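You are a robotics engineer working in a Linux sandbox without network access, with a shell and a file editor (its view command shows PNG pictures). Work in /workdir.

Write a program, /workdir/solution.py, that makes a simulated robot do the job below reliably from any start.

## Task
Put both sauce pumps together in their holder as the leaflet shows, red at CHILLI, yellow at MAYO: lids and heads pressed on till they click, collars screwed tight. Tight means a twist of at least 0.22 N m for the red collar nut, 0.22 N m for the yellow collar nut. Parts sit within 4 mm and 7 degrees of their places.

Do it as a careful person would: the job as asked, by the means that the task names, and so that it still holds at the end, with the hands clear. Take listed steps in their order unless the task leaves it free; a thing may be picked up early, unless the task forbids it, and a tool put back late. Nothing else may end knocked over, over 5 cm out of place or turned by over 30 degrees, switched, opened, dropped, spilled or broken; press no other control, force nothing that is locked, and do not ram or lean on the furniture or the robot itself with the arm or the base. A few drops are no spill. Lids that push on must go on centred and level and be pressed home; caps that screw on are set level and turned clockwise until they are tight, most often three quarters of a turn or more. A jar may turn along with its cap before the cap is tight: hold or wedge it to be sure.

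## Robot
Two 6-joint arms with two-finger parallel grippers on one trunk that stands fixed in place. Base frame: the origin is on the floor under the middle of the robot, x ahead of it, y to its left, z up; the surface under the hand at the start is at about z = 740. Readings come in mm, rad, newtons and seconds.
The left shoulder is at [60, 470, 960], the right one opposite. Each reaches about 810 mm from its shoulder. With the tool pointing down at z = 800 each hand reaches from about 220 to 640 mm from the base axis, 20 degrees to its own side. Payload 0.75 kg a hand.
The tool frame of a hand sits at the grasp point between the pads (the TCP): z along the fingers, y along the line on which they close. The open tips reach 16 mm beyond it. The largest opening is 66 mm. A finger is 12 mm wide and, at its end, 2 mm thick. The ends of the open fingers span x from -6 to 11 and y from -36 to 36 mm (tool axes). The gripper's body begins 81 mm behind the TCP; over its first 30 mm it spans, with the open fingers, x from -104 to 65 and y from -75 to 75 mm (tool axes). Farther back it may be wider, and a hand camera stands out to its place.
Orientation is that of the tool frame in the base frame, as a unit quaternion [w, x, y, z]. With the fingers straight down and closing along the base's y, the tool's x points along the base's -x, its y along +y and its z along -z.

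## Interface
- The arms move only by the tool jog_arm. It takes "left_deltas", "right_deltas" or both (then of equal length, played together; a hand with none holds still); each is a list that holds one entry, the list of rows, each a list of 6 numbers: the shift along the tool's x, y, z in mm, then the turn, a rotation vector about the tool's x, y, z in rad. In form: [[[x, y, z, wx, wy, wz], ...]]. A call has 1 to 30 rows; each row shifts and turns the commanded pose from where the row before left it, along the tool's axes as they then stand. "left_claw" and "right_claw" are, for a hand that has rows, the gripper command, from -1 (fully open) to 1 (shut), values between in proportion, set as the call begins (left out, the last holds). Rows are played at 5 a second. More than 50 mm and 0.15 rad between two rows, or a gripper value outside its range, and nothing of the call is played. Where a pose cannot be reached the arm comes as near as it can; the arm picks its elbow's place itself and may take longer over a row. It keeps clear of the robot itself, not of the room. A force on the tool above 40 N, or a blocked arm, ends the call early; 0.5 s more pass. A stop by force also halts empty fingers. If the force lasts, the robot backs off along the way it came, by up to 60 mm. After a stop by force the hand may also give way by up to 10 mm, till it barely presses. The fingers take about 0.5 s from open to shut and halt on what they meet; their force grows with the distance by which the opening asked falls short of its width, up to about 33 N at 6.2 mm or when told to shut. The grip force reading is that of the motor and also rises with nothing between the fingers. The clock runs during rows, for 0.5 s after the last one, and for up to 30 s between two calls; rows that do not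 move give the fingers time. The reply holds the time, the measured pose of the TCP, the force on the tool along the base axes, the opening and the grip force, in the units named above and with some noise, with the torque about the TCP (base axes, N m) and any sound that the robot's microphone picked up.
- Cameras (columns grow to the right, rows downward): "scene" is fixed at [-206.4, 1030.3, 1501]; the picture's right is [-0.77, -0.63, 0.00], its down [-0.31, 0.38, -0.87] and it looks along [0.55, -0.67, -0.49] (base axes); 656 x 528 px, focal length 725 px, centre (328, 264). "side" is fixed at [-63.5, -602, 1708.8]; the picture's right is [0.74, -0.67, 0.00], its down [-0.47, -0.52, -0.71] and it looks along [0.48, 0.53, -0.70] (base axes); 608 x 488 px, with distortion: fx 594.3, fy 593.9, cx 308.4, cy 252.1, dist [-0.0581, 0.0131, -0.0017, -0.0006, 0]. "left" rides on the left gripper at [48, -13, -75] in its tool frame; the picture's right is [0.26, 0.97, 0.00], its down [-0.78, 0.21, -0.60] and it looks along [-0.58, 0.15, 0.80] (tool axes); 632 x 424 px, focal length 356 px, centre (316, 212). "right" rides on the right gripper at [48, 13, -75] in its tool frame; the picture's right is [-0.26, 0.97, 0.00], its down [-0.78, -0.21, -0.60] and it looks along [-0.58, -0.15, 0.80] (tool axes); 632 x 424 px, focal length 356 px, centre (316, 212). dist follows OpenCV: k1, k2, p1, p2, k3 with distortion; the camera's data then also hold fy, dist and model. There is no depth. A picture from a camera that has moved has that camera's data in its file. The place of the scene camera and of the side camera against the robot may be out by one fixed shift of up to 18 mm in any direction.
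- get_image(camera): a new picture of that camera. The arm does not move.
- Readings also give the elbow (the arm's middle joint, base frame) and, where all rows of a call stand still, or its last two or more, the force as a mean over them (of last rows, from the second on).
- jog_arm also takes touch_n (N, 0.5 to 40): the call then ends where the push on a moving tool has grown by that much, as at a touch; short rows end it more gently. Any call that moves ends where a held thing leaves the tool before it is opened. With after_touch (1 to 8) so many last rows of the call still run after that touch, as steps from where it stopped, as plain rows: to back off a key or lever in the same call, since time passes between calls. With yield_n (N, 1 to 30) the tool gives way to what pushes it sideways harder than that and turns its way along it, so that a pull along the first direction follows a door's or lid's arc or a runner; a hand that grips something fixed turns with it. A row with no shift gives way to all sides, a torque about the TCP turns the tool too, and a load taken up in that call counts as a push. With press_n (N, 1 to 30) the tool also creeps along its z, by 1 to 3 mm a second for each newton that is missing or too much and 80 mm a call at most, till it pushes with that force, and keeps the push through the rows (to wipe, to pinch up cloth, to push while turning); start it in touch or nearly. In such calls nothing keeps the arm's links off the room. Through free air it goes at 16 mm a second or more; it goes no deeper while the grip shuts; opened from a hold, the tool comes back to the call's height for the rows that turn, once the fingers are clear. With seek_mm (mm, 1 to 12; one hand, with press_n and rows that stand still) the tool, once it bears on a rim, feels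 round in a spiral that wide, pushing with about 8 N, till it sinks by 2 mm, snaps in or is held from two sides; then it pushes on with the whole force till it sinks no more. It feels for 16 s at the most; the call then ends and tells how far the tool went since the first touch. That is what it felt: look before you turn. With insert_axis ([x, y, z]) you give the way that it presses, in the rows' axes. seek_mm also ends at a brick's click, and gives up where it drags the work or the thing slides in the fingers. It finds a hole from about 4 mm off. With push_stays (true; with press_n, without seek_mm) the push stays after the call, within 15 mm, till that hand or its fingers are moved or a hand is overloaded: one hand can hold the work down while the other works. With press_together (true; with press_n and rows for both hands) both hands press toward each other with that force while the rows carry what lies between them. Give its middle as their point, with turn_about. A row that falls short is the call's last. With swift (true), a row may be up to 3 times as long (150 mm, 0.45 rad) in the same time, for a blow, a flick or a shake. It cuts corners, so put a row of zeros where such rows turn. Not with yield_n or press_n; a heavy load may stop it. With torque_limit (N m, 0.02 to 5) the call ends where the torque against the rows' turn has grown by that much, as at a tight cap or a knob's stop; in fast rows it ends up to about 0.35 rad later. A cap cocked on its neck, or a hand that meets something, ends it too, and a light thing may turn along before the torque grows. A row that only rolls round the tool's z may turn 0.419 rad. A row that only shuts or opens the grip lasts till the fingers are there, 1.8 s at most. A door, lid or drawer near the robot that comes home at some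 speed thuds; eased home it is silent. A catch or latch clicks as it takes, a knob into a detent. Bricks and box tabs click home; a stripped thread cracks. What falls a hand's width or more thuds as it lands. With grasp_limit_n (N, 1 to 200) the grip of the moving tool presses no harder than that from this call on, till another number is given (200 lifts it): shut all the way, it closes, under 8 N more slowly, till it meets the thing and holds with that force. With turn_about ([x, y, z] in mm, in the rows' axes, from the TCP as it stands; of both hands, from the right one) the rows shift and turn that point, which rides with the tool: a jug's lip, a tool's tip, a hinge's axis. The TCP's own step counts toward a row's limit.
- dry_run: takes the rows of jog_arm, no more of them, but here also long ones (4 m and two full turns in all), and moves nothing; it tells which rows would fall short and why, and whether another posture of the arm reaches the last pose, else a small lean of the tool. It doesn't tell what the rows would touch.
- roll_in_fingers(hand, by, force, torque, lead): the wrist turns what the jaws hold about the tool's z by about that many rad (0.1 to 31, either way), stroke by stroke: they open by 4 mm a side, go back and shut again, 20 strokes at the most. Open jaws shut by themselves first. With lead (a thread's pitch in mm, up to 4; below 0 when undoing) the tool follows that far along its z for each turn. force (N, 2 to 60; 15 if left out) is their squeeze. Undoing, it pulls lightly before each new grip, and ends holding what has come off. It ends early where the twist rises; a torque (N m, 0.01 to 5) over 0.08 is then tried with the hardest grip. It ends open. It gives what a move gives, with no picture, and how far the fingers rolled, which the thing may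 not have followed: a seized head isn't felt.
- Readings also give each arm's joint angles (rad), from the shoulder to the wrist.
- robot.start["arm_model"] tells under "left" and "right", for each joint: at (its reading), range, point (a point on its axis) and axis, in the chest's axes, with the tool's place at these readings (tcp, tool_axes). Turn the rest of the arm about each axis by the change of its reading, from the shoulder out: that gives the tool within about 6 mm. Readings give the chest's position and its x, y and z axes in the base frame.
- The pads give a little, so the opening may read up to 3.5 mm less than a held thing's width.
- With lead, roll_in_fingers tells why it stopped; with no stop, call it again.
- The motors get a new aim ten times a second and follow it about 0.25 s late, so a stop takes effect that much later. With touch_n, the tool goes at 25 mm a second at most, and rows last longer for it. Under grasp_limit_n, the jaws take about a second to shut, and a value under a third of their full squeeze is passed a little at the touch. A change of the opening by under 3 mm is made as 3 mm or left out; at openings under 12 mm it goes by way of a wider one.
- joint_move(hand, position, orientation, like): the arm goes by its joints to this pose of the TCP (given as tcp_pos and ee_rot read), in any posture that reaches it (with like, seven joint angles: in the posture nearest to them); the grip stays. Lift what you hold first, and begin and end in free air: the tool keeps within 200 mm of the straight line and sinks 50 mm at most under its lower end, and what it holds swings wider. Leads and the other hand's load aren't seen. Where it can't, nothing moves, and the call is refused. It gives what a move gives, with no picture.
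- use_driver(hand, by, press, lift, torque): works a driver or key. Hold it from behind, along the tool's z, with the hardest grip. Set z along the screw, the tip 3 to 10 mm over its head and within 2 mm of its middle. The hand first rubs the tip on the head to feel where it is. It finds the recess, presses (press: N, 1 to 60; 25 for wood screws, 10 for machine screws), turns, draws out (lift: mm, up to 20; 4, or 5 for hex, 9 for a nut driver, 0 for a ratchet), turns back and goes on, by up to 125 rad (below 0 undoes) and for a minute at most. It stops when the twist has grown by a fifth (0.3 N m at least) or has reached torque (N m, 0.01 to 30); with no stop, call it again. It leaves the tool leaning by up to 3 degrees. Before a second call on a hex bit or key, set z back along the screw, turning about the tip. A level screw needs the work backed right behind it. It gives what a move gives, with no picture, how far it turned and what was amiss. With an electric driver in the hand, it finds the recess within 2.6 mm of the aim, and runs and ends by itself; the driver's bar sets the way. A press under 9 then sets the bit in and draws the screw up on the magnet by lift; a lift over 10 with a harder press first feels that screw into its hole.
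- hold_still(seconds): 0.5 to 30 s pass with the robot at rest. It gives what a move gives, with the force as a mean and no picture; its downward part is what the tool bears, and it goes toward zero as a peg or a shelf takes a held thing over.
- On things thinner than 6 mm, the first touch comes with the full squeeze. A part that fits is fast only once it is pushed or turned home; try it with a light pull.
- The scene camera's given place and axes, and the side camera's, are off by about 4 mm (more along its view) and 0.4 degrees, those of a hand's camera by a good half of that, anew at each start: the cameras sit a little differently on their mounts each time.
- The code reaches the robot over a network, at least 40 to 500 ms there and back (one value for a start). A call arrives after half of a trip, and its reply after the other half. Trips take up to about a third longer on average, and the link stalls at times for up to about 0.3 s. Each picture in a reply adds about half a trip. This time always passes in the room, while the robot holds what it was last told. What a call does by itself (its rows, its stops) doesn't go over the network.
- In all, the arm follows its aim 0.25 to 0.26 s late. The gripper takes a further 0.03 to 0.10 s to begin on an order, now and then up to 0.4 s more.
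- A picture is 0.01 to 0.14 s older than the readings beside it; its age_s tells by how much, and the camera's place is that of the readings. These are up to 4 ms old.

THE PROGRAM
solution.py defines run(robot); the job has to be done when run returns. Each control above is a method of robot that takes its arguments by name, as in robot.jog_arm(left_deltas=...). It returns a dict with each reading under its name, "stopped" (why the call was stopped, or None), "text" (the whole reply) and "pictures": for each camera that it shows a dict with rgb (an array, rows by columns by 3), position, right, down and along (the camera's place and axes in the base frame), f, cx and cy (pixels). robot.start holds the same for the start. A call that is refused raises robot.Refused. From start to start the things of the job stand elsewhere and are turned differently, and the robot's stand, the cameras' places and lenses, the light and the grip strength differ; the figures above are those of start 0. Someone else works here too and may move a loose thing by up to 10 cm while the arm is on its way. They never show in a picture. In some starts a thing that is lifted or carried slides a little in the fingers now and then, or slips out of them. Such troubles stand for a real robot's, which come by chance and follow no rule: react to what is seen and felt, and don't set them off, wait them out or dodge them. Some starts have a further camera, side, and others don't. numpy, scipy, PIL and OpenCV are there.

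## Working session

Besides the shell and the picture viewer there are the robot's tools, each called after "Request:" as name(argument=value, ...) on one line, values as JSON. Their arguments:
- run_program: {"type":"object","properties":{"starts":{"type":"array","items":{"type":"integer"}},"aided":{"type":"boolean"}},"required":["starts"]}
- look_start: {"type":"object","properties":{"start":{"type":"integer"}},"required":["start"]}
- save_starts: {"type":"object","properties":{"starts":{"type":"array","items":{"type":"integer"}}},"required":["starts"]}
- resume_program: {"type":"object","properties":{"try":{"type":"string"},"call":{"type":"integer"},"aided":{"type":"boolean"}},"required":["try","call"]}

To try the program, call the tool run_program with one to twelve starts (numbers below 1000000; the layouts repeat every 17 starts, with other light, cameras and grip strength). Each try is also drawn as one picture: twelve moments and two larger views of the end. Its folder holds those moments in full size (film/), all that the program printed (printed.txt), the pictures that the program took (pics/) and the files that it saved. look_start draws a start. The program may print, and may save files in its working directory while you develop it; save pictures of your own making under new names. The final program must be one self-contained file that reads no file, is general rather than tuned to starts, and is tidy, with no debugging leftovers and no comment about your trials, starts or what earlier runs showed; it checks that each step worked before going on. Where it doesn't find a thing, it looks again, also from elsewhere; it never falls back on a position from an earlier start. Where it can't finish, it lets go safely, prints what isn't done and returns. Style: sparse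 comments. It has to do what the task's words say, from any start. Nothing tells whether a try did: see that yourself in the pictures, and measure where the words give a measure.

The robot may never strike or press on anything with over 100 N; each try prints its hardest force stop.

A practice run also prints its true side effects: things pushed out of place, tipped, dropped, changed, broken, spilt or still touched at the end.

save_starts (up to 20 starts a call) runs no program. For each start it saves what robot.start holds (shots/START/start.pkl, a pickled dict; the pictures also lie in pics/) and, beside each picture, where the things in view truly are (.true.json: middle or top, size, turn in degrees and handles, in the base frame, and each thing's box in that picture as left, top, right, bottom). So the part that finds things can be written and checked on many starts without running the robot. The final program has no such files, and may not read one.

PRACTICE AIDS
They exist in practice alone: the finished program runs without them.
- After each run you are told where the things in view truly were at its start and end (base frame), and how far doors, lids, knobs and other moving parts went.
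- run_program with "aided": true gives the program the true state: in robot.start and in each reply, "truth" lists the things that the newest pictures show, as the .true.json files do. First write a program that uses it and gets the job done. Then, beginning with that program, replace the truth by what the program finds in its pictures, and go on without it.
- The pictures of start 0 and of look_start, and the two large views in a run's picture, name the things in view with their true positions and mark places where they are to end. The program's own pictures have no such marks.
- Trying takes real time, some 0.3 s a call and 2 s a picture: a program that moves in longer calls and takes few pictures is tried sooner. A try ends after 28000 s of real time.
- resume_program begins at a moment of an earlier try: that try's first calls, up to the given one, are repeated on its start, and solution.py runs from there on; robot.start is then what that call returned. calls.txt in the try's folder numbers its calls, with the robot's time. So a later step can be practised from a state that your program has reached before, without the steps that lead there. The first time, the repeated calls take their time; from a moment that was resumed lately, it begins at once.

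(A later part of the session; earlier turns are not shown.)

```bash
cd /workdir && cat src/e_arm.py src/f_find.py
```

```text
# ---------------------------------------------------------------- moving an arm

class Trouble(Exception):
    """A step did not work out."""


class Slip(Trouble):
    """A part fell out of the fingers."""


def blend(a, b, share):
    return nudged(a, share * offset(b, a))


class Arm(Kinematics):
    """The joints are soft and stick, so each is aimed past its goal by a lead that depends on its load and direction."""

    SAG = np.array([0, 2.4, 1.35, 3, 2.25, 0]) * DEG / 1000
    PLAY = np.array([0.27, 0.1, 0.5, 0.2, 0.15, 0.3]) * DEG
    STIFFNESS = np.array([205, 205, 220, 35, 35, 35]) * 1000.0

    def __init__(self, robot, name):
        start = robot.start
        model = start["arm_model"][name]
        super().__init__(np.round(start["chest position"]) + model["point"][1])
        self.robot, self.name, self.other, self.held = robot, name, None, None
        self.side = np.sign(self.shoulder[1])
        self.signs = np.where([1, 0, 0, 1, 0, 1], np.sign(model["axis"][0][2]), 1)
        self.cast = np.zeros(2)
        self.trim, self.way, self.stuck = np.zeros((3, 6))
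        self.read(start)
        self.aim, self.claim, self.clicked = self.forward(self.q), [], False
        self.mount = inv(self.aim) @ camera_pose(start["pictures"][name])

    def read(self, reply):
        q = np.delete(reply[self.name + "_joint angles"], 2) * self.signs
        J = self.jacobian(q)[:3]
        miss = reply[self.name + "_tcp_pos"] - self.forward(q)[:3, 3]
        self.q = q + J.T @ np.linalg.solve(J @ J.T + 300 ** 2 * np.eye(3), miss)
        self.width = reply[self.name + "_gripper_width"]
        self.force, self.torque = np.array(reply[self.name + "_force"]), np.array(reply[self.name + "_torque"])

    def call(self, control, **arguments):
        reply = getattr(self.robot, control)(**arguments)
        for arm in (self, self.other):
            if arm.name + "_tcp_pos" in reply:
                arm.read(reply)
        self.clicked |= bool(re.search("heard:.*(snap|click)", reply["text"]))
        return reply

    def look(self):
        self.wait()
        return View(self.robot.get_image(camera=self.name)["pictures"][self.name], self)

    def joints_for(self, T):
        q = self.inverse(T)
        return q - self.joint_errors(q)

    def lead(self, q, way=0, push=0):
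        lift = self.jacobian(q)[2]
        play = self.PLAY + [0, 0.54, 0, 0, 0, 0] * np.abs(self.SAG * lift)
        return (self.SAG - push / self.STIFFNESS) * lift + way * play

    def resync(self):
        """Sets the aim anew where the arm stands; rows are counted from the aim."""
        q = self.q + self.lead(self.q)
        self.aim, self.trim, self.way = self.forward(q), np.zeros(6), np.zeros(6)
        self.call("joint_move", hand=self.name, position=self.aim[:3, 3].tolist(), like=np.insert(q * self.signs, 2, 0).tolist(),
                  orientation=np.roll(Rotation.from_matrix(self.aim[:3, :3]).as_quat(), 1).tolist())

    def play(self, aims, width=None, **options):
        """Sends the joints to these aims in turn."""
        rows = []
        for aim in map(self.forward, np.clip(aims, JOINT_LOW - 1.5 * DEG, JOINT_HIGH + 2.5 * DEG)):
            start, step = self.aim, offset(aim, self.aim)
            count = int(max(norm(step[:3]) / 49, norm(step[3:]) / 0.145)) + 1
            for k in range(count):
                to = blend(start, aim, (k + 1) / count)
                rows.append(offset(inv(self.aim) @ to, pose()).tolist())
                self.aim = to
        if width is not None:
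            options[self.name + "_claw"] = float(np.clip(1 - 2 * width / OPEN, -1, 1))
        for k in range(0, len(rows), 30):
            deltas = {self.name + "_deltas": [rows[k:k + 30]]}
            if len(rows) > 8 and "every row is in reach" not in self.robot.dry_run(**deltas)["text"]:
                self.halt(Trouble(f"the {self.name} arm cannot go that way"))
            reply = self.call("jog_arm", **deltas, **options)
            if self.held and self.width < 0.6 * self.held.grip.width:
                self.halt(Slip(f"the {self.let_go()} slipped out of the fingers"))
            if reply["stopped"] or "out of reach" in reply["text"]:
                self.halt(Trouble(reply["stopped"] or f"the {self.name} arm fell short"))

    def halt(self, trouble):
        self.resync()
        raise trouble

    def wait(self, rows=1, **options):
        self.play([self.inverse(self.aim)] * rows, **options)

    def follow(self, path, push=0, **options):
        aims, last = [], self.q
        for q in map(self.joints_for, path):
            self.way = np.where(np.abs(q - last) > 0.08 * DEG, np.sign(q - last), self.way)
            self.trim *= np.exp(-norm(q - last) / 0.3)
            aims.append(q + self.trim + self.lead(q, self.way, push))
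            last = q
        self.play(aims, **options)

    def move(self, *goals, pace=30, **options):
        """Goes in straight lines through the goals, easing in and out."""
        stops = [self.tool, *goals]
        marks = np.cumsum([0] + [separation(a, b) + 1e-3 for a, b in itertools.pairwise(stops)])
        count = int(marks[-1] / pace) + 2
        speed = np.minimum(np.minimum(np.arange(count) + 1, count - np.arange(count)), 3)
        at = np.interp(np.cumsum(speed) / speed.sum() * marks[-1], marks, np.arange(len(stops)))[:-1]
        self.follow([blend(stops[int(s)], stops[int(s) + 1], s % 1) for s in at] + stops[-1:], **options)

    def sweep(self, start, goal):
        """The poses on the way when all joints turn evenly."""
        a, b = self.inverse(start), self.inverse(goal)
        return np.array([self.forward(q) for q in np.linspace(a, b, int(np.abs(b - a) @ [25, 25, 15, 10, 10, 6]) + 2)])

    def miss(self, goal, point):
        return np.r_[apply(goal, point) - apply(self.tool, point), offset(goal, self.tool)[3:]]

    def correct(self, goal, point, depth_weight):
        """One small step toward the goal, by the joints that need not turn back for it."""
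        weights = np.r_[1, 1, depth_weight, [0.8 / DEG] * 3]
        J = self.jacobian(self.q)
        J[:3] += np.cross(J[3:].T, self.tool[:3, :3] @ point).T
        J, wanted = J * weights[:, None], self.miss(goal, point) * weights
        play, choices = self.lead(self.q, 1) - self.lead(self.q), []
        for used in grid(*[(0, 1)] * 6):
            A = J * used
            dq = np.linalg.solve(A.T @ A + (0.3 / DEG) ** 2 * np.eye(6), A.T @ wanted)
            turning = used * (dq * self.way <= 0)
            choices.append((norm(A @ dq - wanted) ** 2 + 0.02 * used.sum() + turning @ (0.25 * play * norm(J.T)) ** 2, dq, used))
        _, dq, used = min(choices, key=lambda c: c[0])
        way, before = np.where(used, np.sign(dq), self.way), self.q
        aim = self.inverse(self.aim) + 0.8 * dq + 0.6 * (way - self.way) * play
        aim += used * (way == self.way) * self.stuck * way * 0.3 * play
        expected, leeway = self.q + dq + self.lead(self.q, way), 1.3 * play + 0.3 * DEG
        aim = np.where(used, np.clip(aim, expected - leeway, expected + leeway), aim)
        self.play([aim])
        self.way, self.stuck = way, used * ((self.q - before) * way < 0.25 * np.abs(dq))
        self.trim = np.clip(aim - self.q - self.lead(self.q, way), -leeway, leeway)

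    def settle(self, goal, point=16 * Z, across=0.9, depth=1.5, tries=5):
        self.stuck = np.zeros(6)
        for _ in range(tries):
            miss = self.miss(goal, point)
            if norm(miss[:2]) < across and abs(miss[2]) < depth and norm(miss[3:]) < (0.7 + across) * DEG:
                break
            if norm(miss[:3]) > 15:
                raise Trouble(f"the {self.name} arm does not get to its goal")
            self.correct(goal, point, across / depth)

    def raised(self, T, point, height):
        """The pose in which the shoulder alone has lifted a point of the tool by this much."""
        out = heading(self.inverse(T)[0])
        return turned(T, rot(np.cross(out, Z) * height / ((apply(T, point) - self.shoulder) @ out)), self.shoulder)

    def dip(self, point, level, give=6):
        """Lowers a point by the shoulder alone, so that the other joints stay as they are; returns the height that is left."""
        shoulder, lag = np.eye(6)[1], 0
        aim = self.inverse(self.aim) + shoulder * (self.lead(self.q, 1) - self.lead(self.q, self.way))
        lever = (apply(self.tool, point) - self.shoulder) @ heading(self.q[0])
        height = asked = apply(self.tool, point)[2] - level
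        self.way = np.where(shoulder, 1, self.way)
        while height > 1 and lag < give - 0.5:
            step = min(height, give - lag) if lag > 0 else height
            aims = np.linspace(aim, aim + shoulder * step / lever, int(step / 3) + 2)
            self.play(aims[1:])
            aim, asked, height = aims[-1], asked - step, apply(self.tool, point)[2] - level
            lag = height - asked
        return height

    def descend(self, goal, point, give=6):
        """Lowers the tool till it is at the goal or lags behind its aim by give; returns the height that is left."""
        height = -self.miss(goal, point)[2]
        lag = 0
        while height > 0.8 and lag < give:
            level = max(height - 12, min(height - lag - 2, 0))
            self.follow([shifted(goal, h * Z) for h in np.linspace(height - lag, level, int((height - lag - level) / 3) + 2)[1:]])
            height = -self.miss(goal, point)[2]
            lag = max(height - level, 0)
        return height

    def bear_down(self, force):
        """Pushes down harder and harder, pausing after each step."""
        start = self.tool
        for push in [*range(6, force, 3)] + [force] * 3:
            if self.force[2] < 32:
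                self.follow([shifted(start, (self.tool - start)[2, 3] * Z)], push)
                yield push

    def twists(self, path):
        """The torque about the vertical between the pads, at each pose of a path."""
        for goal in path:
            self.follow([goal] * 3)
            yield (self.torque + np.cross(self.force, self.tool[:3, :3] @ PADS) / 1000)[2]

    def let_go(self):
        part, self.held = self.held, None
        part.T, part.hand = part.place, None
        return part


def hand_turn(yaw=0.0, lean=0.0, toward=0.0):
    """Fingers down, turned by yaw, then leant so that they point toward a bearing."""
    return rot(lean * heading(toward - np.pi / 2)) @ rot(yaw * Z) @ np.diag([-1.0, 1, -1])


# ---------------------------------------------------------------- finding things

WOOD = np.array([0.2, 0.35])
PROBES = 100
# Large things are known by their footprint, at the heights where all views from above show their colour.
FOOTPRINT_HEIGHTS = {"leaflet": (2, 4), "holder": (53, 55), "jar": (66, 86)}
LYING_TILTS = {"barrel": (86, 78, 98), "spring": (90,), "plunger": (94,)}


def balance_colours(arm, views):
    table = grid(np.arange(260, 400, 10), np.arange(-450, 450, 10), [TABLE])
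    shades = np.log(np.concatenate([sample(v.rgb, v.project(table))[v.shows(table)] for v in views if v.arm is arm]) + 6.0)
    shades = shades[shades[:, 0] <= max(np.log(245), np.quantile(shades[:, 0], 0.1))]
    arm.cast = np.median(shades[:, :2] - shades[:, 1:], 0) - WOOD


def table_spots(pitch):
    xs = np.arange(230, 820, pitch)
    return grid(xs, np.arange(-640, 640, pitch), [TABLE]).reshape(len(xs), -1, 3)


def floor_height(P, things):
    height = np.full(P.shape[:-1], TABLE)
    for tray in (t for t in things if t.kind == "tray"):
        height[(np.abs(unapply(tray.T, P)[..., :2]) < tray.shape.high[:2]).all(-1)] = TABLE + TRAY_FLOOR
    return height


@functools.cache
def probes(kind):
    """Points in the coloured part of a thing, and points just outside it."""
    shape = SHAPES[kind]
    margin = min(3 + 0.15 * shape.reach, 14)
    low, high = shape.low - 2 * margin, shape.high + 2 * margin
    low[2], high[2] = FOOTPRINT_HEIGHTS.get(kind, (low[2], high[2]))
    P = np.random.default_rng(0).uniform(low, high, (20000, 3))
    distance = shape.distance(P * [1, 1, 0] + 2 * Z if kind in FOOTPRINT_HEIGHTS else P)
    if kind == "jar":
        distance = norm(P[:, :2]) - 15
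    return P[distance < 0][:PROBES], P[np.abs(distance - 1.1 * margin) < 0.9 * margin][:PROBES]


def rests(kind):
    """The ways a thing may rest on a floor: each a height of its middle, its turns and how loosely it keeps to them."""
    shape = SHAPES[kind]
    turns = {"leaflet": range(-12, 13, 2), "holder": range(0, 180, 6), "head": range(0, 360, 15)}
    if kind != "barrel":
        yield shape.middle[2] - shape.low[2], yaws(turns.get(kind, [0])), STANDING
    if kind == "ball":
        yield shape.high[2] + 8, yaws([0]), STANDING + 3 * np.r_[Z, 0 * Z]
    for tilt in LYING_TILTS.get(kind, ()):
        yield 0.9 * shape.high[0], yaws(range(0, 360, 15)) @ rot(tilt * DEG * Y), LOOSE


def best_views(views, thing, count=7):
    worth = {v: v.shows(apply(thing.place, thing.shape.hull)).mean() / norm(v.eye - thing.middle) for v in views}
    return sorted((v for v in views if worth[v] > 0), key=worth.get, reverse=True)[:count]


def resting_spread(thing):
    if thing.kind == "ball":
        return STANDING + 2 * np.r_[Z, 0 * Z]
    return STANDING if abs(thing.axis[2]) > 0.97 else LOOSE * [0.6, 0.6, 0.2, 0.3, 0.3, 0.6]


def match(thing, spread, views, others, about=None):
    """Fits a roughly placed thing; returns how well it is borne out, from 0 to 1."""
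    for scale in (1, 0.5):
        align([thing], scale * thing.freedoms(np.minimum(spread, [99] * 3 + [14 / thing.shape.reach] * 3), about), views, others)
    share, points = fit({thing: spread}, views, others, (5, 3, 2), slack=(0.7, 0.1 * DEG))[thing]
    for view in views:
        view.update(np.zeros(6))
    return share * points / (points + 15)


def room(thing, P):
    return thing.shape.distance(unapply(thing.place, P))


def push_out(ball, trays):
    """Moves a ball's estimate out of the table and the trays."""
    radius = ball.shape.high[2]
    for tray in trays * 3:
        gap = room(tray, ball.middle)
        ball.T = shifted(ball.T, max(radius - gap, 0) * unit(room(tray, ball.middle + 0.5 * np.eye(3)) - gap))
    ball.T = shifted(ball.T, max(TABLE + radius - ball.middle[2], 0) * Z)


class Search:
    """Looks for one more thing in the pixels that the known things leave unexplained."""

    def __init__(self, views, known, kind, colour):
        self.views, self.known, self.kind, self.colour = views, known, kind, colour
        cue = "glitter" if kind in ("ball", "spring") else colour
        self.evidence = [cv2.merge([v.tints[cue] * free, free]) for v in views for free in [v.uncovered(known)]]

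    def filled(self, P):
        """How far the views agree that the colour is at each point; a jar shows it on the wall before its axis."""
        cells = np.rint(P.reshape(-1, 3) / 2)
        _, first, back = np.unique(cells @ [1, 1e4, 1e8], return_index=True, return_inverse=True)
        cells, votes = 2 * cells[first], np.zeros((len(first), 2))
        for view, evidence in zip(self.views, self.evidence):
            shown = cells + 40 * unit((view.eye - cells) * [1, 1, 0]) if self.kind == "jar" else cells
            weight = (350 / np.maximum(norm(cells - view.eye), 300)) ** 2
            votes += sample(evidence, view.project(shown), cv2.INTER_NEAREST) * weight[:, None]
        return ((votes[:, 0] / 255 + 0.1) / (votes[:, 1] + 0.4))[back].reshape(P.shape[:-1]) ** 2

    def scores(self, centres, turns, count):
        inside, outside = probes(self.kind)
        P = (np.r_[inside[:count], outside[:count]] - inside.mean(0)) @ np.swapaxes(turns, -1, -2)
        filled = self.filled(centres[..., None, :] + P)
        return filled[..., :count].mean(-1) - 0.95 * filled[..., count:].mean(-1)

    def tray_guesses(self):
        spots = table_spots(4)
        blue = (self.filled(spots + TRAY_RIM * Z) > 0.06) & (floor_height(spots, self.known) == TABLE)
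        patches = ndimage.label(ndimage.binary_opening(ndimage.binary_closing(blue, iterations=3), iterations=2))[0]
        if patches.any():
            patch = spots[patches == np.bincount(patches[patches > 0]).argmax()]
            R = rot(wrap(4 * cv2.minAreaRect(patch[:, :2].astype(np.float32))[2] * DEG) / 4 * Z)
            low, high = np.quantile(patch @ R, [0.005, 0.995], 0)
            for aside in (0, -10, 10):
                yield 1, pose(R @ [low[0] + SHAPES["tray"].high[0], (low[1] + high[1]) / 2 + aside, TABLE], R), STANDING

    def guesses(self):
        shape, inside, found = SHAPES[self.kind], probes(self.kind)[0], []
        core = inside.mean(0)
        spots = table_spots(8 if shape.reach > 65 else 4).reshape(-1, 3)
        spots[:, 2] = floor_height(spots, self.known)
        for height, turns, spread in rests(self.kind):
            centres = spots + (height + (turns[0] @ (core - shape.middle))[2]) * Z
            likely = self.filled(centres[:, None] + (inside[:5] - core if self.kind in ("lid", "nut") else 0)).mean(1)
            centres = centres[np.argsort(-likely)[:np.clip((likely > 0.2).sum(), 1, max(400, 6 * int(shape.reach)))]]
            rough = self.scores(centres[:, None], turns, 14)
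            i, j = np.unravel_index(np.argsort(-rough, None)[:400], rough.shape)
            found += zip(self.scores(centres[i], turns[j], PROBES), centres[i], turns[j], itertools.repeat(spread))
        tried, marks = [], shape.hull if self.kind == "head" else shape.hull * Z
        for score, centre, R, spread in sorted(found, key=lambda f: -f[0]):
            T = pose(centre - R @ core, R)
            if all(norm(apply(T, marks) - other).max() > 12 for other in tried):
                tried.append(apply(T, marks))
                yield score, T, spread

    def best(self):
        """The guess that its colour and edges bear out best, if any."""
        found = [(0.05, None)]
        guesses = self.tray_guesses() if self.kind == "tray" else itertools.islice(self.guesses(), 10)
        if self.kind == "barrel":
            guesses = [(0.7, t.T @ pose(SOCKET), STANDING) for t in self.known if t.kind == "tray"] + list(guesses)
        for score, T, spread in guesses:
            if 0.72 * score > max(f[0] for f in found):
                thing = Thing(self.kind, self.colour, T)
                share = match(thing, spread, best_views(self.views, thing), self.known)
                if all(room(other, apply(thing.T, probes(self.kind)[0])).mean() > 2 for other in self.known):
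                    found.append((score * share, thing))
                    thing.note = found
        return max(found, key=lambda f: f[0])[1]


def label_evidence(T, views, others):
    """How well the two labels show where they would be with the holder at this pose."""
    seen = [[0.25]]
    for colour, x in WELLS.items():
        P = apply(T, grid(x + np.arange(-24, 25, 8), [-60], [22, 28, 34]))
        for view in views:
            if unit(unapply(T, view.eye) + 60 * Y)[1] < -0.15:
                seen.append(sample(view.tints[colour], view.project(P))[view.unhidden(P, others)] / 255)
    return np.concatenate(seen).mean()


def recognise(arms, views):
    """Calibrates the arms and finds the things, the large ones first."""
    information = calibrate(arms, views)
    for arm in arms:
        balance_colours(arm, views)
    things = []
    for group in ([("tray", "blue")] * 2 + [("leaflet", "grey"), ("holder", "grey")],
                  itertools.product(("jar", "lid", "nut", "head", "plunger"), WELLS),
                  itertools.product(("barrel", "spring", "ball"), ("grey", "grey"))):
        for kind, colour in group:
            thing = Search(views, things, kind, colour).best()
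            things += [thing] if thing else []
        spreads = {t: STANDING if t.axis[2] > 0.99 and t.kind != "head" else LOOSE / 3 for t in things}
        fit(spreads, views, reaches=(8, 6, 4, 3, 2), slack=(0.25, 0.05 * DEG), belief=(arms, information / 3))
        for view in views:
            view.update(np.zeros(6))
    for holder in (t for t in things if t.kind == "holder"):
        others = [t for t in things if t is not holder]
        holder.T = max(holder.T, holder.T @ pose(R=rot(np.pi * Z)), key=lambda T: label_evidence(T, views, others))
    return things
```

```bash
cd /workdir && cat src/g_plan.py; cat exp/dbg.py exp/x.py
```

```text
# ---------------------------------------------------------------- planning grips, routes and viewpoints

# Where each part may be gripped: the height on it, its width there, and how far along the tool's z the pads meet it.
GRIPS = {"jar": [(100, 3.1, 4)], "lid": [(23, 37.7, 10)], "ball": [(0, 12.2, 13)], "nut": [(14, 49.3, 10)],
         "barrel": [(125, 37.4, 11), (100, 28.4, 11), (75, 28.4, 11)], "spring": [(40, 20.1, 12.5), (24, 20.1, 12.5)],
         "plunger": [(66, 10.5, 14), (52, 10.5, 14), (35, 10.5, 14)], "head": [(14, 32.3, 10)]}
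JAR_WALL = 40.3
Grip = collections.namedtuple("Grip", "T width opening cost")
Stroke = collections.namedtuple("Stroke", "cost arm grip T angle")
Touch = collections.namedtuple("Touch", "cost arm T width")


def cheapest(plans):
    best = min(plans, key=lambda plan: plan.cost)
    if not np.isfinite(best.cost):
        raise Trouble("no hand has room for the next step")
    return best


def hand_spheres():
    """Spheres that fill the shut hand: x, y, z, radius, and the way each moves as the jaws open."""
    spheres = []
    for z, side in itertools.product((16, 12, 7, 1, -6, -15, -26, -38, -52, -66), (-1, 1)):
        x0, x1, y0, y1 = (np.interp(-z, -FINGER[:, 0], column) for column in FINGER.T[1:])
        r = (y1 - y0) / 2
        spheres.append(grid(np.linspace(x0 + r, x1 - r, 3), [side * (y0 + r)], [z], [r], [side]))
    for box in HAND_BODY:
        r = (box.high - box.low).min() / 2
        axes = [np.linspace(a + r, b - r, int(np.ceil((b - a - 2 * r) / (1.5 * r))) + 1) for a, b in zip(box.low, box.high)]
        spheres.append(grid(*axes, [1.3 * r], [0]))
    return np.concatenate(spheres)


SPHERES = hand_spheres()


def turns_about(point, rotations):
    return np.array([turned(pose(), R, point) for R in rotations])


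SPINS = turns_about(0 * Z, yaws(range(0, 360, 10)))


@functools.cache
def symmetries(kind):
    """The turns in a part's own frame that leave it as it is."""
    tips = {"ball": range(-60, 61, 12), "spring": (0, 180)}.get(kind, [0])
    tips = turns_about(SHAPES[kind].middle * Z, [rot(tip * DEG * Y) for tip in tips])
    return SPINS[:1] if kind == "head" else (SPINS[:, None] @ tips).reshape(-1, 4, 4)


@functools.cache
def grips(kind):
    """All ways to hold a part, as poses of the tool in the part's frame."""
    leans = [0] if kind == "ball" else range(-136, 137, 8) if kind in LYING_TILTS else range(-72, 73, 8)
    walls = (-JAR_WALL, JAR_WALL) if kind == "jar" else [0]
    bearings = (45, 65, 90, 115, 135, 225, 245, 270, 295, 315) if kind == "head" else [0]
    found = []
    for (height, width, pad), lean, wall, yaw, spare in itertools.product(GRIPS[kind], leans, walls, bearings, (22, 11)):
        R = hand_turn(yaw * DEG, lean * DEG, yaw * DEG)
        cost = 11 / spare + 0.2 * (lean < 0) + abs(wall) * (lean / 300) ** 2 + (GRIPS[kind][0][0] - height) / 40
        found.append((pose([0, wall, height] - R @ [PADS[0], 0, pad], R), width, min(width + spare, OPEN), cost))
    return Grip(*map(np.array, zip(*found)))


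def way_out(poses):
    """Upward, as far as the fingers can slide that way past what lies between them."""
    return unit(Z - poses[..., 2:3, 1] * poses[..., :3, 1])


class Scene:
    def __init__(self, arms):
        self.arms, self.things = arms, []

    def all(self, kind):
        return [t for t in self.things if t.kind == kind]

    def home(self, arm):
        return pose((330, 480 * arm.side, 1040), hand_turn())

    def obstacles(self, arm, ignore=()):
        return [t for t in self.things if t.hand is not arm and t not in ignore] + [Thing("trunk", "grey", pose())]

    def limbs_at(self, arm, T, width):
        elbow, wrist, _ = arm.links(arm.inverse(T))
        return [Thing("hand" if width > 2 else "fist", "grey", T), Thing("forearm", "grey", pose(elbow, swing(Z, wrist - elbow)))]

    def limbs(self, arm, claimed=True):
        """An arm as obstacles, with the places that its hand is about to go to."""
        return self.limbs_at(arm, arm.tool, arm.width) + [Thing("hand", "grey", T) for T in claimed * arm.claim]

    def gaps(self, P, radii, obstacles, horizon):
        """The free room round each sphere, up to the horizon."""
        wall = min([t.T[0, 3] + t.shape.high[0] - 10 for t in self.all("leaflet")], default=np.inf)
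        radii = np.broadcast_to(radii, P.shape[:-1])
        gap = np.minimum(np.minimum(P[..., 2] - TABLE, wall - P[..., 0]) - radii, horizon)
        coordinates = np.moveaxis(P, -1, 0).astype(np.float32, order="C")
        low, high = coordinates - (radii + horizon), coordinates + (radii + horizon)
        for thing in obstacles:
            extra = 12 if thing.kind in ("hand", "forearm") else 0
            hull = apply(thing.place, thing.shape.hull)
            near = ((high > hull.min(0)[:, None, None] - extra) & (low < hull.max(0)[:, None, None] + extra)).all(0)
            if near.any():
                gap[near] = np.minimum(gap[near], room(thing, P[near]) - radii[near] - extra)
        return gap

    def hand_gaps(self, arm, poses, opening, obstacles, horizon, loaded=False):
        local = SPHERES[:, :3] + np.multiply.outer(np.broadcast_to(opening, len(poses)) / 2, SPHERES[:, 4:] * Y)
        radii = SPHERES[:, 3]
        if loaded and arm.held:
            load = apply(arm.held.T, np.concatenate([apply(T, solid.skin) for solid, T in arm.held.shape.solids]))
            local = np.concatenate([local, np.broadcast_to(load, (len(poses), *load.shape))], 1)
            radii = np.r_[radii, np.zeros(len(load))]
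        return self.gaps(local @ np.swapaxes(poses[:, :3, :3], 1, 2) + poses[:, None, :3, 3], radii, obstacles, horizon)

    def clearance(self, arm, T, opening):
        return self.hand_gaps(arm, T[None], opening, self.obstacles(arm), 25, True).min()

    def rate(self, arm, poses, opening, rise, obstacles):
        """The cost of coming down to each pose from a height, by joint limits, lean and room."""
        opening, up = np.broadcast_to(opening, poses.shape[:-2]), way_out(poses)
        cost = np.maximum(arm.strain(shifted(poses, -3 * up)), arm.strain(shifted(poses, np.array(rise)[..., None] * up)) / 2)
        lean = np.arccos(np.clip(-poses[..., 2, 2], -1, 1)) / (45 * DEG)
        cost += lean ** 2 + lean ** 4 / 4 + np.where(up[..., 2] > 0.8, 12 * (1 - up[..., 2]), np.inf)
        for height in [h for h in (0, 15, 45, 90) if h <= np.max(rise)]:
            possible = np.isfinite(cost)
            gaps = self.hand_gaps(arm, shifted(poses, height * up)[possible], opening[possible], obstacles, 9)
            tight = np.where(gaps > -1, ((9 - gaps) / 6) ** 3 + 15 * (gaps < 0.5), np.inf)
            cost[possible] += (tight.max(1) + 0.1 * tight.sum(1)) / (2 if height else 1)
        return cost

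    def rate_grips(self, arm, part, grip, T):
        """Tool poses and their costs, for each grip and each turn, with the part resting at this pose."""
        poses = T @ symmetries(part.kind) @ grip.T[..., None, :, :]
        obstacles = self.obstacles(arm, [part]) + [Thing(part.kind, part.colour, T)]
        return poses, self.rate(arm, poses, np.array(grip.opening)[..., None], 60, obstacles)

    def rate_fitting(self, arm, part, grip, pump):
        """The same for letting go of the part in the pump; a head is best set on with its spout already right."""
        seat = pump.seat(part.kind)
        turns = SPINS if part.kind != "ball" else symmetries("ball")
        poses = shifted(seat, UNFASTENED.get(part.kind, 0) * Z) @ turns @ grip.T[..., None, :, :]
        guide, lead, _ = ENTRIES[part.kind][0]
        rise = pump.mouth(guide)[2] - lead - seat[2, 3] + HOVER
        if part.kind in DROPPED_IN:
            tips = finger_sections(0, 1)[:2].reshape(-1, 3)
            lowest = (poses[..., 2, :3] @ tips.T).min(-1) + poses[..., 2, 3]
            drop = pump.mouth(guide)[2] + 2.5 - lowest
            poses, rise = shifted(poses, drop[..., None] * Z), rise - drop
        cost = self.rate(arm, poses, np.array(grip.opening)[..., None], np.maximum(rise, 45), self.obstacles(arm, [part]))
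        return poses, cost + (part.kind == "head") * 0.4 * np.sqrt(np.abs(1 - turns[:, 0, 0]))

    def spare_places(self, part, share=1):
        """Poses of the part on a free spot of the table between the arms: standing, or lying in various directions."""
        spots = grid([290, 320, 350], np.arange(-120, 121, 20), [TABLE + 20])
        free = np.min([room(t, spots) for t in self.things if t is not part], 0)
        spot = spots[(np.minimum(free, part.shape.reach + 60) - 0.2 * np.abs(spots[:, 1])).argmax()]
        turns = [] if part.kind == "barrel" else list(yaws(range(0, 360, 45 if part.kind == "head" else 360)))
        if part.kind == "barrel" or part.kind in LYING_TILTS and abs(part.axis[2]) < 0.5:
            turns += list(yaws(range(0, 360, 30)) @ rot(LYING_TILTS[part.kind][0] * DEG * Y))
        turns = [rot((1 - share) * rotvec(swing(R[:, 2], part.axis))) @ R for R in turns]
        return [pose(np.r_[(spot - R @ part.shape.middle)[:2], TABLE - (part.shape.hull @ R[2]).min()], R) for R in turns]

    def plan_transfer(self, part, pump):
        """The arm and grip to take the part with, and where to set it down first if that is easier than one move."""
        grip = grips(part.kind)
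        taking = np.array([self.rate_grips(arm, part, grip, part.T)[1].min(1) for arm in self.arms]) + grip.cost
        fitting = np.array([self.rate_fitting(arm, part, grip, pump)[1].min(1) for arm in self.arms])
        plans = [(taking + fitting, None)]
        if part.kind != "ball" and plans[0][0].min() > taking.min() + fitting.min() + 2:
            for place in self.spare_places(part):
                there = np.array([self.rate_grips(arm, part, grip, place)[1].min(1) for arm in self.arms]) / 3
                plans.append((taking + there + (there + fitting).min() + 1.5, place))
        cost, place = min(plans, key=lambda plan: plan[0].min())
        if not np.isfinite(cost.min()):
            raise Trouble(f"no grip brings the {part} to its place")
        arm, best = np.unravel_index(cost.argmin(), cost.shape)
        return self.arms[arm], Grip(*(column[best] for column in grip)), place

    def plan_stroke(self, arm, part, angle, beside=()):
        """How the arm best turns a seated part about its axis, by as much of the angle as one stroke can do."""
        grip, steps = grips(part.kind), np.arange(min(int(abs(angle) / (10 * DEG)), 17) + 2)
        poses = turned(part.T, swing(part.axis, Z), part.at(14)) @ SPINS @ grip.T[:, None]
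        cost = self.rate(arm, poses, grip.opening[:, None], 50, [*self.obstacles(arm, [part]), *beside]) + 3 * grip.cost[:, None]
        arcs = (np.arange(len(symmetries(part.kind)))[:, None] + steps * (1 if angle > 0 else -1)) % len(SPINS)
        cost = np.maximum.accumulate(cost[:, arcs], -1)[..., 1:] + 9 / steps[1:]
        best, start, length = np.unravel_index(cost.argmin(), cost.shape)
        angle = np.sign(angle) * min(abs(angle), (length + 1) * 10 * DEG)
        return Stroke(cost.min(), arm, Grip(*(column[best] for column in grip)), poses[best, start], angle)

    def plan_touches(self, arm, centre, radius, width, leans):
        """The best few poses for setting the fingertips down on a circle, pointing to its middle."""
        poses = []
        for toward, lean, flip in grid(np.arange(0, 360, 15), leans, (0, 180)) * DEG:
            R = hand_turn(toward + flip, lean, toward)
            tip = [FINGER[0, 2] * (1 - np.sign(R[2, 0].round(2))) / 2, 0, FINGER[0, 0]]
            poses.append(pose(centre - radius * heading(toward) - R @ tip, R))
        costs = self.rate(arm, shifted(np.array(poses), 6 * Z), width, 30, self.obstacles(arm))
        return [Touch(costs[k], arm, poses[k], width) for k in np.argsort(costs)[:4]]

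    def plan_brace(self, nut, lid, angle):
        """Where one hand bears on the lid so that the other has room to turn the nut."""
        touches = [touch for arm in self.arms for touch in self.plan_touches(arm, lid.at(12), 37, 0, (40, 48, 56, 64))]
        return cheapest([t._replace(cost=t.cost + self.plan_stroke(t.arm.other, nut, angle, self.limbs_at(t.arm, t.T, 0)).cost)
                         for t in touches])

    def route(self, arm, goal, opening):
        """Stops on a free way to the goal, from a few raised and drawn-in copies of both ends."""
        ends = np.array([arm.tool, goal])
        detours = np.array([shifted(T, up * Z - back * unit((T[:3, 3] - arm.shoulder) * [1, 1, 0]))
                            for T in ends for up, back in grid([0, 50, 120, 200], [0, 70, 150])[1:]] + [self.home(arm)])
        stops = np.concatenate([ends, detours[np.isfinite(arm.strain(detours))]])
        obstacles = self.obstacles(arm) + self.limbs(arm.other)
        free = self.hand_gaps(arm, stops, opening, obstacles, 25, True).min(1)
        least = min(6, free[:2].min() - 1.5)
        stops = stops[free > least]
        q = arm.inverse(stops) * [500, 450, 350, 150, 200, 80]
        lengths, checked = norm(q[:, None] - q) + 60, set()
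        while True:
            total, previous = dijkstra(lengths, indices=1, return_predecessors=True)
            if not np.isfinite(total[0]):
                raise Trouble(f"the {arm.name} arm finds no free way")
            way = [0]
            while way[-1] != 1:
                way.append(previous[way[-1]])
            legs = set(itertools.pairwise(way)) - checked
            if not legs:
                return stops[way[1:]]
            for i, j in legs:
                free = self.hand_gaps(arm, arm.sweep(stops[i], stops[j]), opening, obstacles, 25, True).min(1)
                lengths[j, i] += ((25 - free) ** 2).sum() if free.min() > least else np.inf
            checked |= legs

    def viewpoints(self, arm, point, distance, elevation, views=(), ignore=()):
        """Tool poses that show a point in the gap between the fingers, best first, from other sides than the given views."""
        mount = arm.mount[:3, 3]
        sight = unit(24 * Z - mount)
        around, down, roll, far = grid(np.arange(0, 360, 15) * DEG, np.minimum(elevation + np.array([0, 12, 26]) * DEG, 90 * DEG),
                                       np.arange(0, 360, 30) * DEG, distance * np.array([1, 1.25, 1.6])).T
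        R = Rotation.from_euler("ZYZ", np.c_[around, np.pi / 2 + down, roll]).as_matrix() @ swing(sight, Z)
        poses, along = np.tile(pose(), (len(R), 1, 1)), R @ sight
        poses[:, :3, :3], poses[:, :3, 3] = R, point - far[:, None] * along - R @ mount
        cost = arm.strain(poses) + 2 * far / distance + down / (30 * DEG) + 0.15 * norm(arm.inverse(poses) - arm.q)
        for view in views:
            cost += 4 * (along @ unit(point - view.eye)) ** 2
        best = np.argsort(cost)[:min(400, np.isfinite(cost).sum())]
        free = self.hand_gaps(arm, poses[best], OPEN, self.obstacles(arm) + self.limbs(arm.other), 40).min(1)
        steps = np.linspace(0.2, 0.8, 12)
        line = point - (far[:, None] * along)[best, None] * steps[:, None]
        hidden = -self.gaps(line, 20 * (1 - steps), self.obstacles(arm, ignore) + self.limbs(arm.other, False), 0).min(1)
        cost = cost[best] + np.where(free > 20, (40 - free) / 20, np.inf) + hidden / 8
        return poses[best[np.argsort(cost)[:np.isfinite(cost).sum()]]]


# ======== debugging only
import pickle, sys, time, traceback, builtins, resource
np.set_printoptions(suppress=True,linewidth=200,precision=1)
LOG=open('log.txt','w',buffering=1);DEPTH=[0];STATE=dict(truth=None,t=0,n=0,pics=0,fits=0);CALLS=[]
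def say(*a): builtins.print(f"{STATE['n']:4d} "+' '*DEPTH[0],*a,file=LOG)
def print(*a): builtins.print(*a);say('PRINT',*a)
def extra(r): return [t for t in r['text'].split('\n') if not t.startswith(('time','left_','right_','chest','left joints','right joints','stop'))]
def lean_of(a): return angle_between(a.tool[:3,2],-Z)/DEG
def truth_of(t):
    c=[x for x in STATE['truth'] or [] if x['name'].endswith(t.kind) and (t.colour not in WELLS or x['name'].startswith(t.colour))]
    if not c: return ''
    x=min(c,key=lambda x:norm(np.array(x['centre'])-t.middle));return f"truth d{np.array(x['centre'])-t.middle} y{x['yaw']:.0f} t{x['tilt']}"
_call=Arm.call
def call(self,control,**k):
    r=_call(self,control,**k);STATE.update(t=r['time'])
    if r.get('truth'): STATE['truth']=r['truth']
    if control=='get_image': return r
    if extra(r) or r['stopped']: say('!!',self.name,control,r['stopped'],extra(r),self.tool[:3,3],self.width)
    CALLS.append(dict(n=STATE['n'],h=self.name,aim=self.inverse(self.aim),q=self.q,F=self.force,M=self.torque,t=r['time'],w=self.width,way=self.way,trim=self.trim.copy(),by=[f.name for f in traceback.extract_stack()[-9:-2] if f.name!='g']))
    if STATE.get('verbose'): say('  >',self.tool[:3,3],self.force,self.torque*100,self.width,*[truth_of(t) for t in STATE['verbose']])
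    return r
Arm.call=call
_look=Arm.look
def look(self):
    v=_look(self);v.n=STATE['n'];return v
Arm.look=look
def pack(v): return dict(n=v.n,h=v.arm.name,q=v.q,mount=v.mount,f=v.f,centre=v.centre,other_tool=v.other_tool,clear=cv2.imencode('.png',v.clear)[1])
def crop(v,ts,things,n=300):
    t=ts[0];u=v.project(apply(v.frame_of(t)@t.T,t.shape.hull));u=np.clip(u,0,[632,424]);c=(u.min(0)+u.max(0))/2;s=n/((u.max(0)-u.min(0)).max()*1.3+70)
    M=np.array([[-s,0,n/2+s*c[0]],[0,-s,n/2+s*c[1]]]);o=cv2.warpAffine((255*(v.rgb[...,::-1]/255)**.7).astype(np.uint8),M,(n,n),flags=cv2.INTER_CUBIC)
    for t,col in zip(ts,[(0,255,0)]+[(255,255,0)]*9):
        for x in v.outline(t,things,6)[1]: cv2.circle(o,tuple(np.rint((M[:,:2]@x+M[:,2])*16).astype(int)),11,col,-1,cv2.LINE_AA,4)
    cv2.putText(o,str(v.n),(3,14),0,.5,(255,0,255),1);return o
def snapshot(tag,ts,views,before):
    J=STATE['job'];os.makedirs('dbg',exist_ok=True);name=f"dbg/{STATE['n']:04d}_{tag}_{ts[0].kind}"
    if views: cv2.imwrite(name+'.jpg',np.hstack([crop(v,ts,J.things) for v in views[:3]]))
    pickle.dump(dict(views=[pack(v) for v in views],errors=[a.errors for a in J.arms],cast=[a.cast for a in J.arms],ts=[J.things.index(t) for t in ts],before=before,
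        things=[(t.kind,t.colour,t.T,t.hand and t.hand.name) for t in J.things],truth=STATE['truth']),open(name+'.pkl','wb'))
_fit,_match=fit,match
def fit(spreads,views,*a,**k):
    by=sys._getframe(1).f_code.co_name;r=_fit(spreads,views,*a,**k)
    if by=='track': by=sys._getframe(2).f_code.co_name
    if by not in('match','recognise'):
        B=STATE['before'];J=STATE['job']
        say('fit',' | '.join(f"{t.kind} {r[t][0]:.2f}/{r[t][1]:.0f} d{offset(t.T,B[J.things.index(t)])/[1,1,1,DEG,DEG,DEG]}" for t in spreads),'slack',*[v.slack[:3] for v in views]);snapshot(by,list(spreads),views,B)
        if STATE['truth']: say('   ',' | '.join(f"{t.kind} T{angle_between(t.axis,Z)/DEG:.0f} {truth_of(t)}" for t in spreads))
    return r
def match(t,spread,views,*a,**k):
    by=sys._getframe(1).f_code.co_name;b=t.T;r=_match(t,spread,views,*a,**k)
    if by!='best':
        say(f'match {t} {r:.2f} d{offset(t.T,b)/[1,1,1,DEG,DEG,DEG]}',truth_of(t))
        if by=='confirm': snapshot(by,[t],views,STATE['before'])
    return r
def wrap_method(cls,name,after=None):
    f=getattr(cls,name)
    def g(self,*a,**k):
        if name=='install' and a[0].kind==globals().get('STOP_AT'): raise Trouble('stop')
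        if name in('install','feed','fasten','insert','tighten'): save(self,name)
        if cls.__name__=='Job': STATE['job']=self;STATE['before']=[t.T for t in self.things]
        args=' '.join(x.name if isinstance(x,Arm) else str(x) for x in a if isinstance(x,(Arm,Thing,str,int,float)))
        if not after: say(name,args,f"[t={STATE['t']:.0f}]" if DEPTH[0]==0 else '')
        DEPTH[0]+=1;n=STATE['n']
        if name in VERBOSE:
            t=a[0] if isinstance(a[0],Thing) else a[0].held;STATE['verbose']=[x for x in self.things if t and x.colour==t.colour and x.kind in(t.kind,'lid')]
        try: r=f(self,*a,**k)
        finally:
            DEPTH[0]-=1
            if name in VERBOSE: STATE['verbose']=None
        if after: say(name,args,f"({STATE['n']-n})",after(self,a,k,r))
        return r
    setattr(cls,name,g)
VERBOSE=('tighten','press')
for _n in 'install fasten locate take set_down insert feed press screw tighten survey back_off press_home aim_spout'.split():
    if hasattr(Job,_n): wrap_method(Job,_n)
wrap_method(Job,'inspect',lambda s,a,k,r:f'lean {lean_of(a[0]):.0f}')
wrap_method(Job,'confirm',lambda s,a,k,r:r)
wrap_method(Job,'check_seat',lambda s,a,k,r:f'{r} {offset(a[1].T,a[2].seat(a[1].kind))/[1,1,1,DEG,DEG,DEG]}')
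wrap_method(Job,'begin',lambda s,a,k,r:f'{a[0].arm.name} {a[0].angle/DEG:.0f} lean {lean_of(a[0].arm):.0f}')
wrap_method(Job,'touch',lambda s,a,k,r:f'{a[0].arm.name} lean {lean_of(a[0].arm):.0f}')
wrap_method(Job,'shut',lambda s,a,k,r:a[0].width)
wrap_method(Arm,'dip',lambda s,a,k,r:f'{r:.1f} F{s.force} '+(truth_of(s.held) if s.held else ''))
wrap_method(Job,'reach_round',lambda s,a,k,r:f'lean {lean_of(a[0]):.0f} miss {a[0].miss(a[1],10*Z)[:3]}')
wrap_method(Arm,'settle',lambda s,a,k,r:s.miss(a[0],a[1] if len(a)>1 else 16*Z)/[1,1,1,DEG,DEG,DEG])
wrap_method(Arm,'descend',lambda s,a,k,r:f'{s.miss(a[0],a[1])[:3]} F{s.force} '+(truth_of(s.held) if s.held else ''))
wrap_method(Search,'best',lambda s,a,k,r:f'{r} {r.middle} {np.round(sorted(-100*f[0] for f in r.note)[:3])}' if r else None)
def save(J,tag):
    os.makedirs('state',exist_ok=True)
    pickle.dump(dict(arms=[{k:v for k,v in vars(a).items() if k not in('other','held','robot')} for a in J.arms],
        things=[(t.kind,t.colour,t.T,t.sure,t.hand and t.hand.name,t.grip and tuple(t.grip)) for t in J.things],
        pumps=[{k:J.things.index(t) for k,t in p.parts.items()} for p in J.pumps]),open(f"state/{STATE['n']}_{tag}.pkl",'wb'))
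def restore(robot,path):
    D=pickle.load(open('/workdir/'+path,'rb'));robot.start=pickle.load(open('/workdir/shots/2/start.pkl','rb'));J=Job(robot);A={a.name:a for a in J.arms}
    for a,d in zip(J.arms,D['arms']): vars(a).update(d)
    for k,c,T,sure,h,g in D['things']:
        t=Thing(k,c,T);t.sure,t.hand,t.grip=sure,A.get(h),g and Grip(*g);J.things.append(t)
        if h: A[h].held=t
    J.holder=J.all('holder')[0];J.pumps=[Pump(c,J.holder) for c in WELLS]
    for p,d in zip(J.pumps,D['pumps']): p.parts={k:J.things[i] for k,i in d.items()}
    STATE.update(n=int(path.split('/')[-1].split('_')[0]),job=J,before=[t.T for t in J.things]);return J
class Counted:
    def __init__(s,robot): s.real,s.start,s.Refused=robot,robot.start,robot.Refused
    def __getattr__(s,name):
        def f(**k):
            STATE['n']+=1;return getattr(s.real,name)(**k)
        return f
_run=run
def run(robot):
    robot=Counted(robot)
    if globals().get('RESUME') and _run.__name__=='run':
        J=restore(robot,RESUME);J.take_stock=lambda:None;globals()['Job']=lambda r:J
    try: _run(robot)
    except Exception as e: say(traceback.format_exc());builtins.print("CRASH",repr(e))
    finally:
        pickle.dump(CALLS,open('calls.pkl','wb'));say(f"END t={STATE['t']:.0f} cpu={time.process_time():.0f} mem={resource.getrusage(0).ru_maxrss//1024}")
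_bo=Job.back_off;TR=[0]
def back_off(self,*a):
    TR[0]+=1
    if TR[0]>3: raise SystemError('too many troubles')
    _bo(self,*a)
Job.back_off=back_off
```

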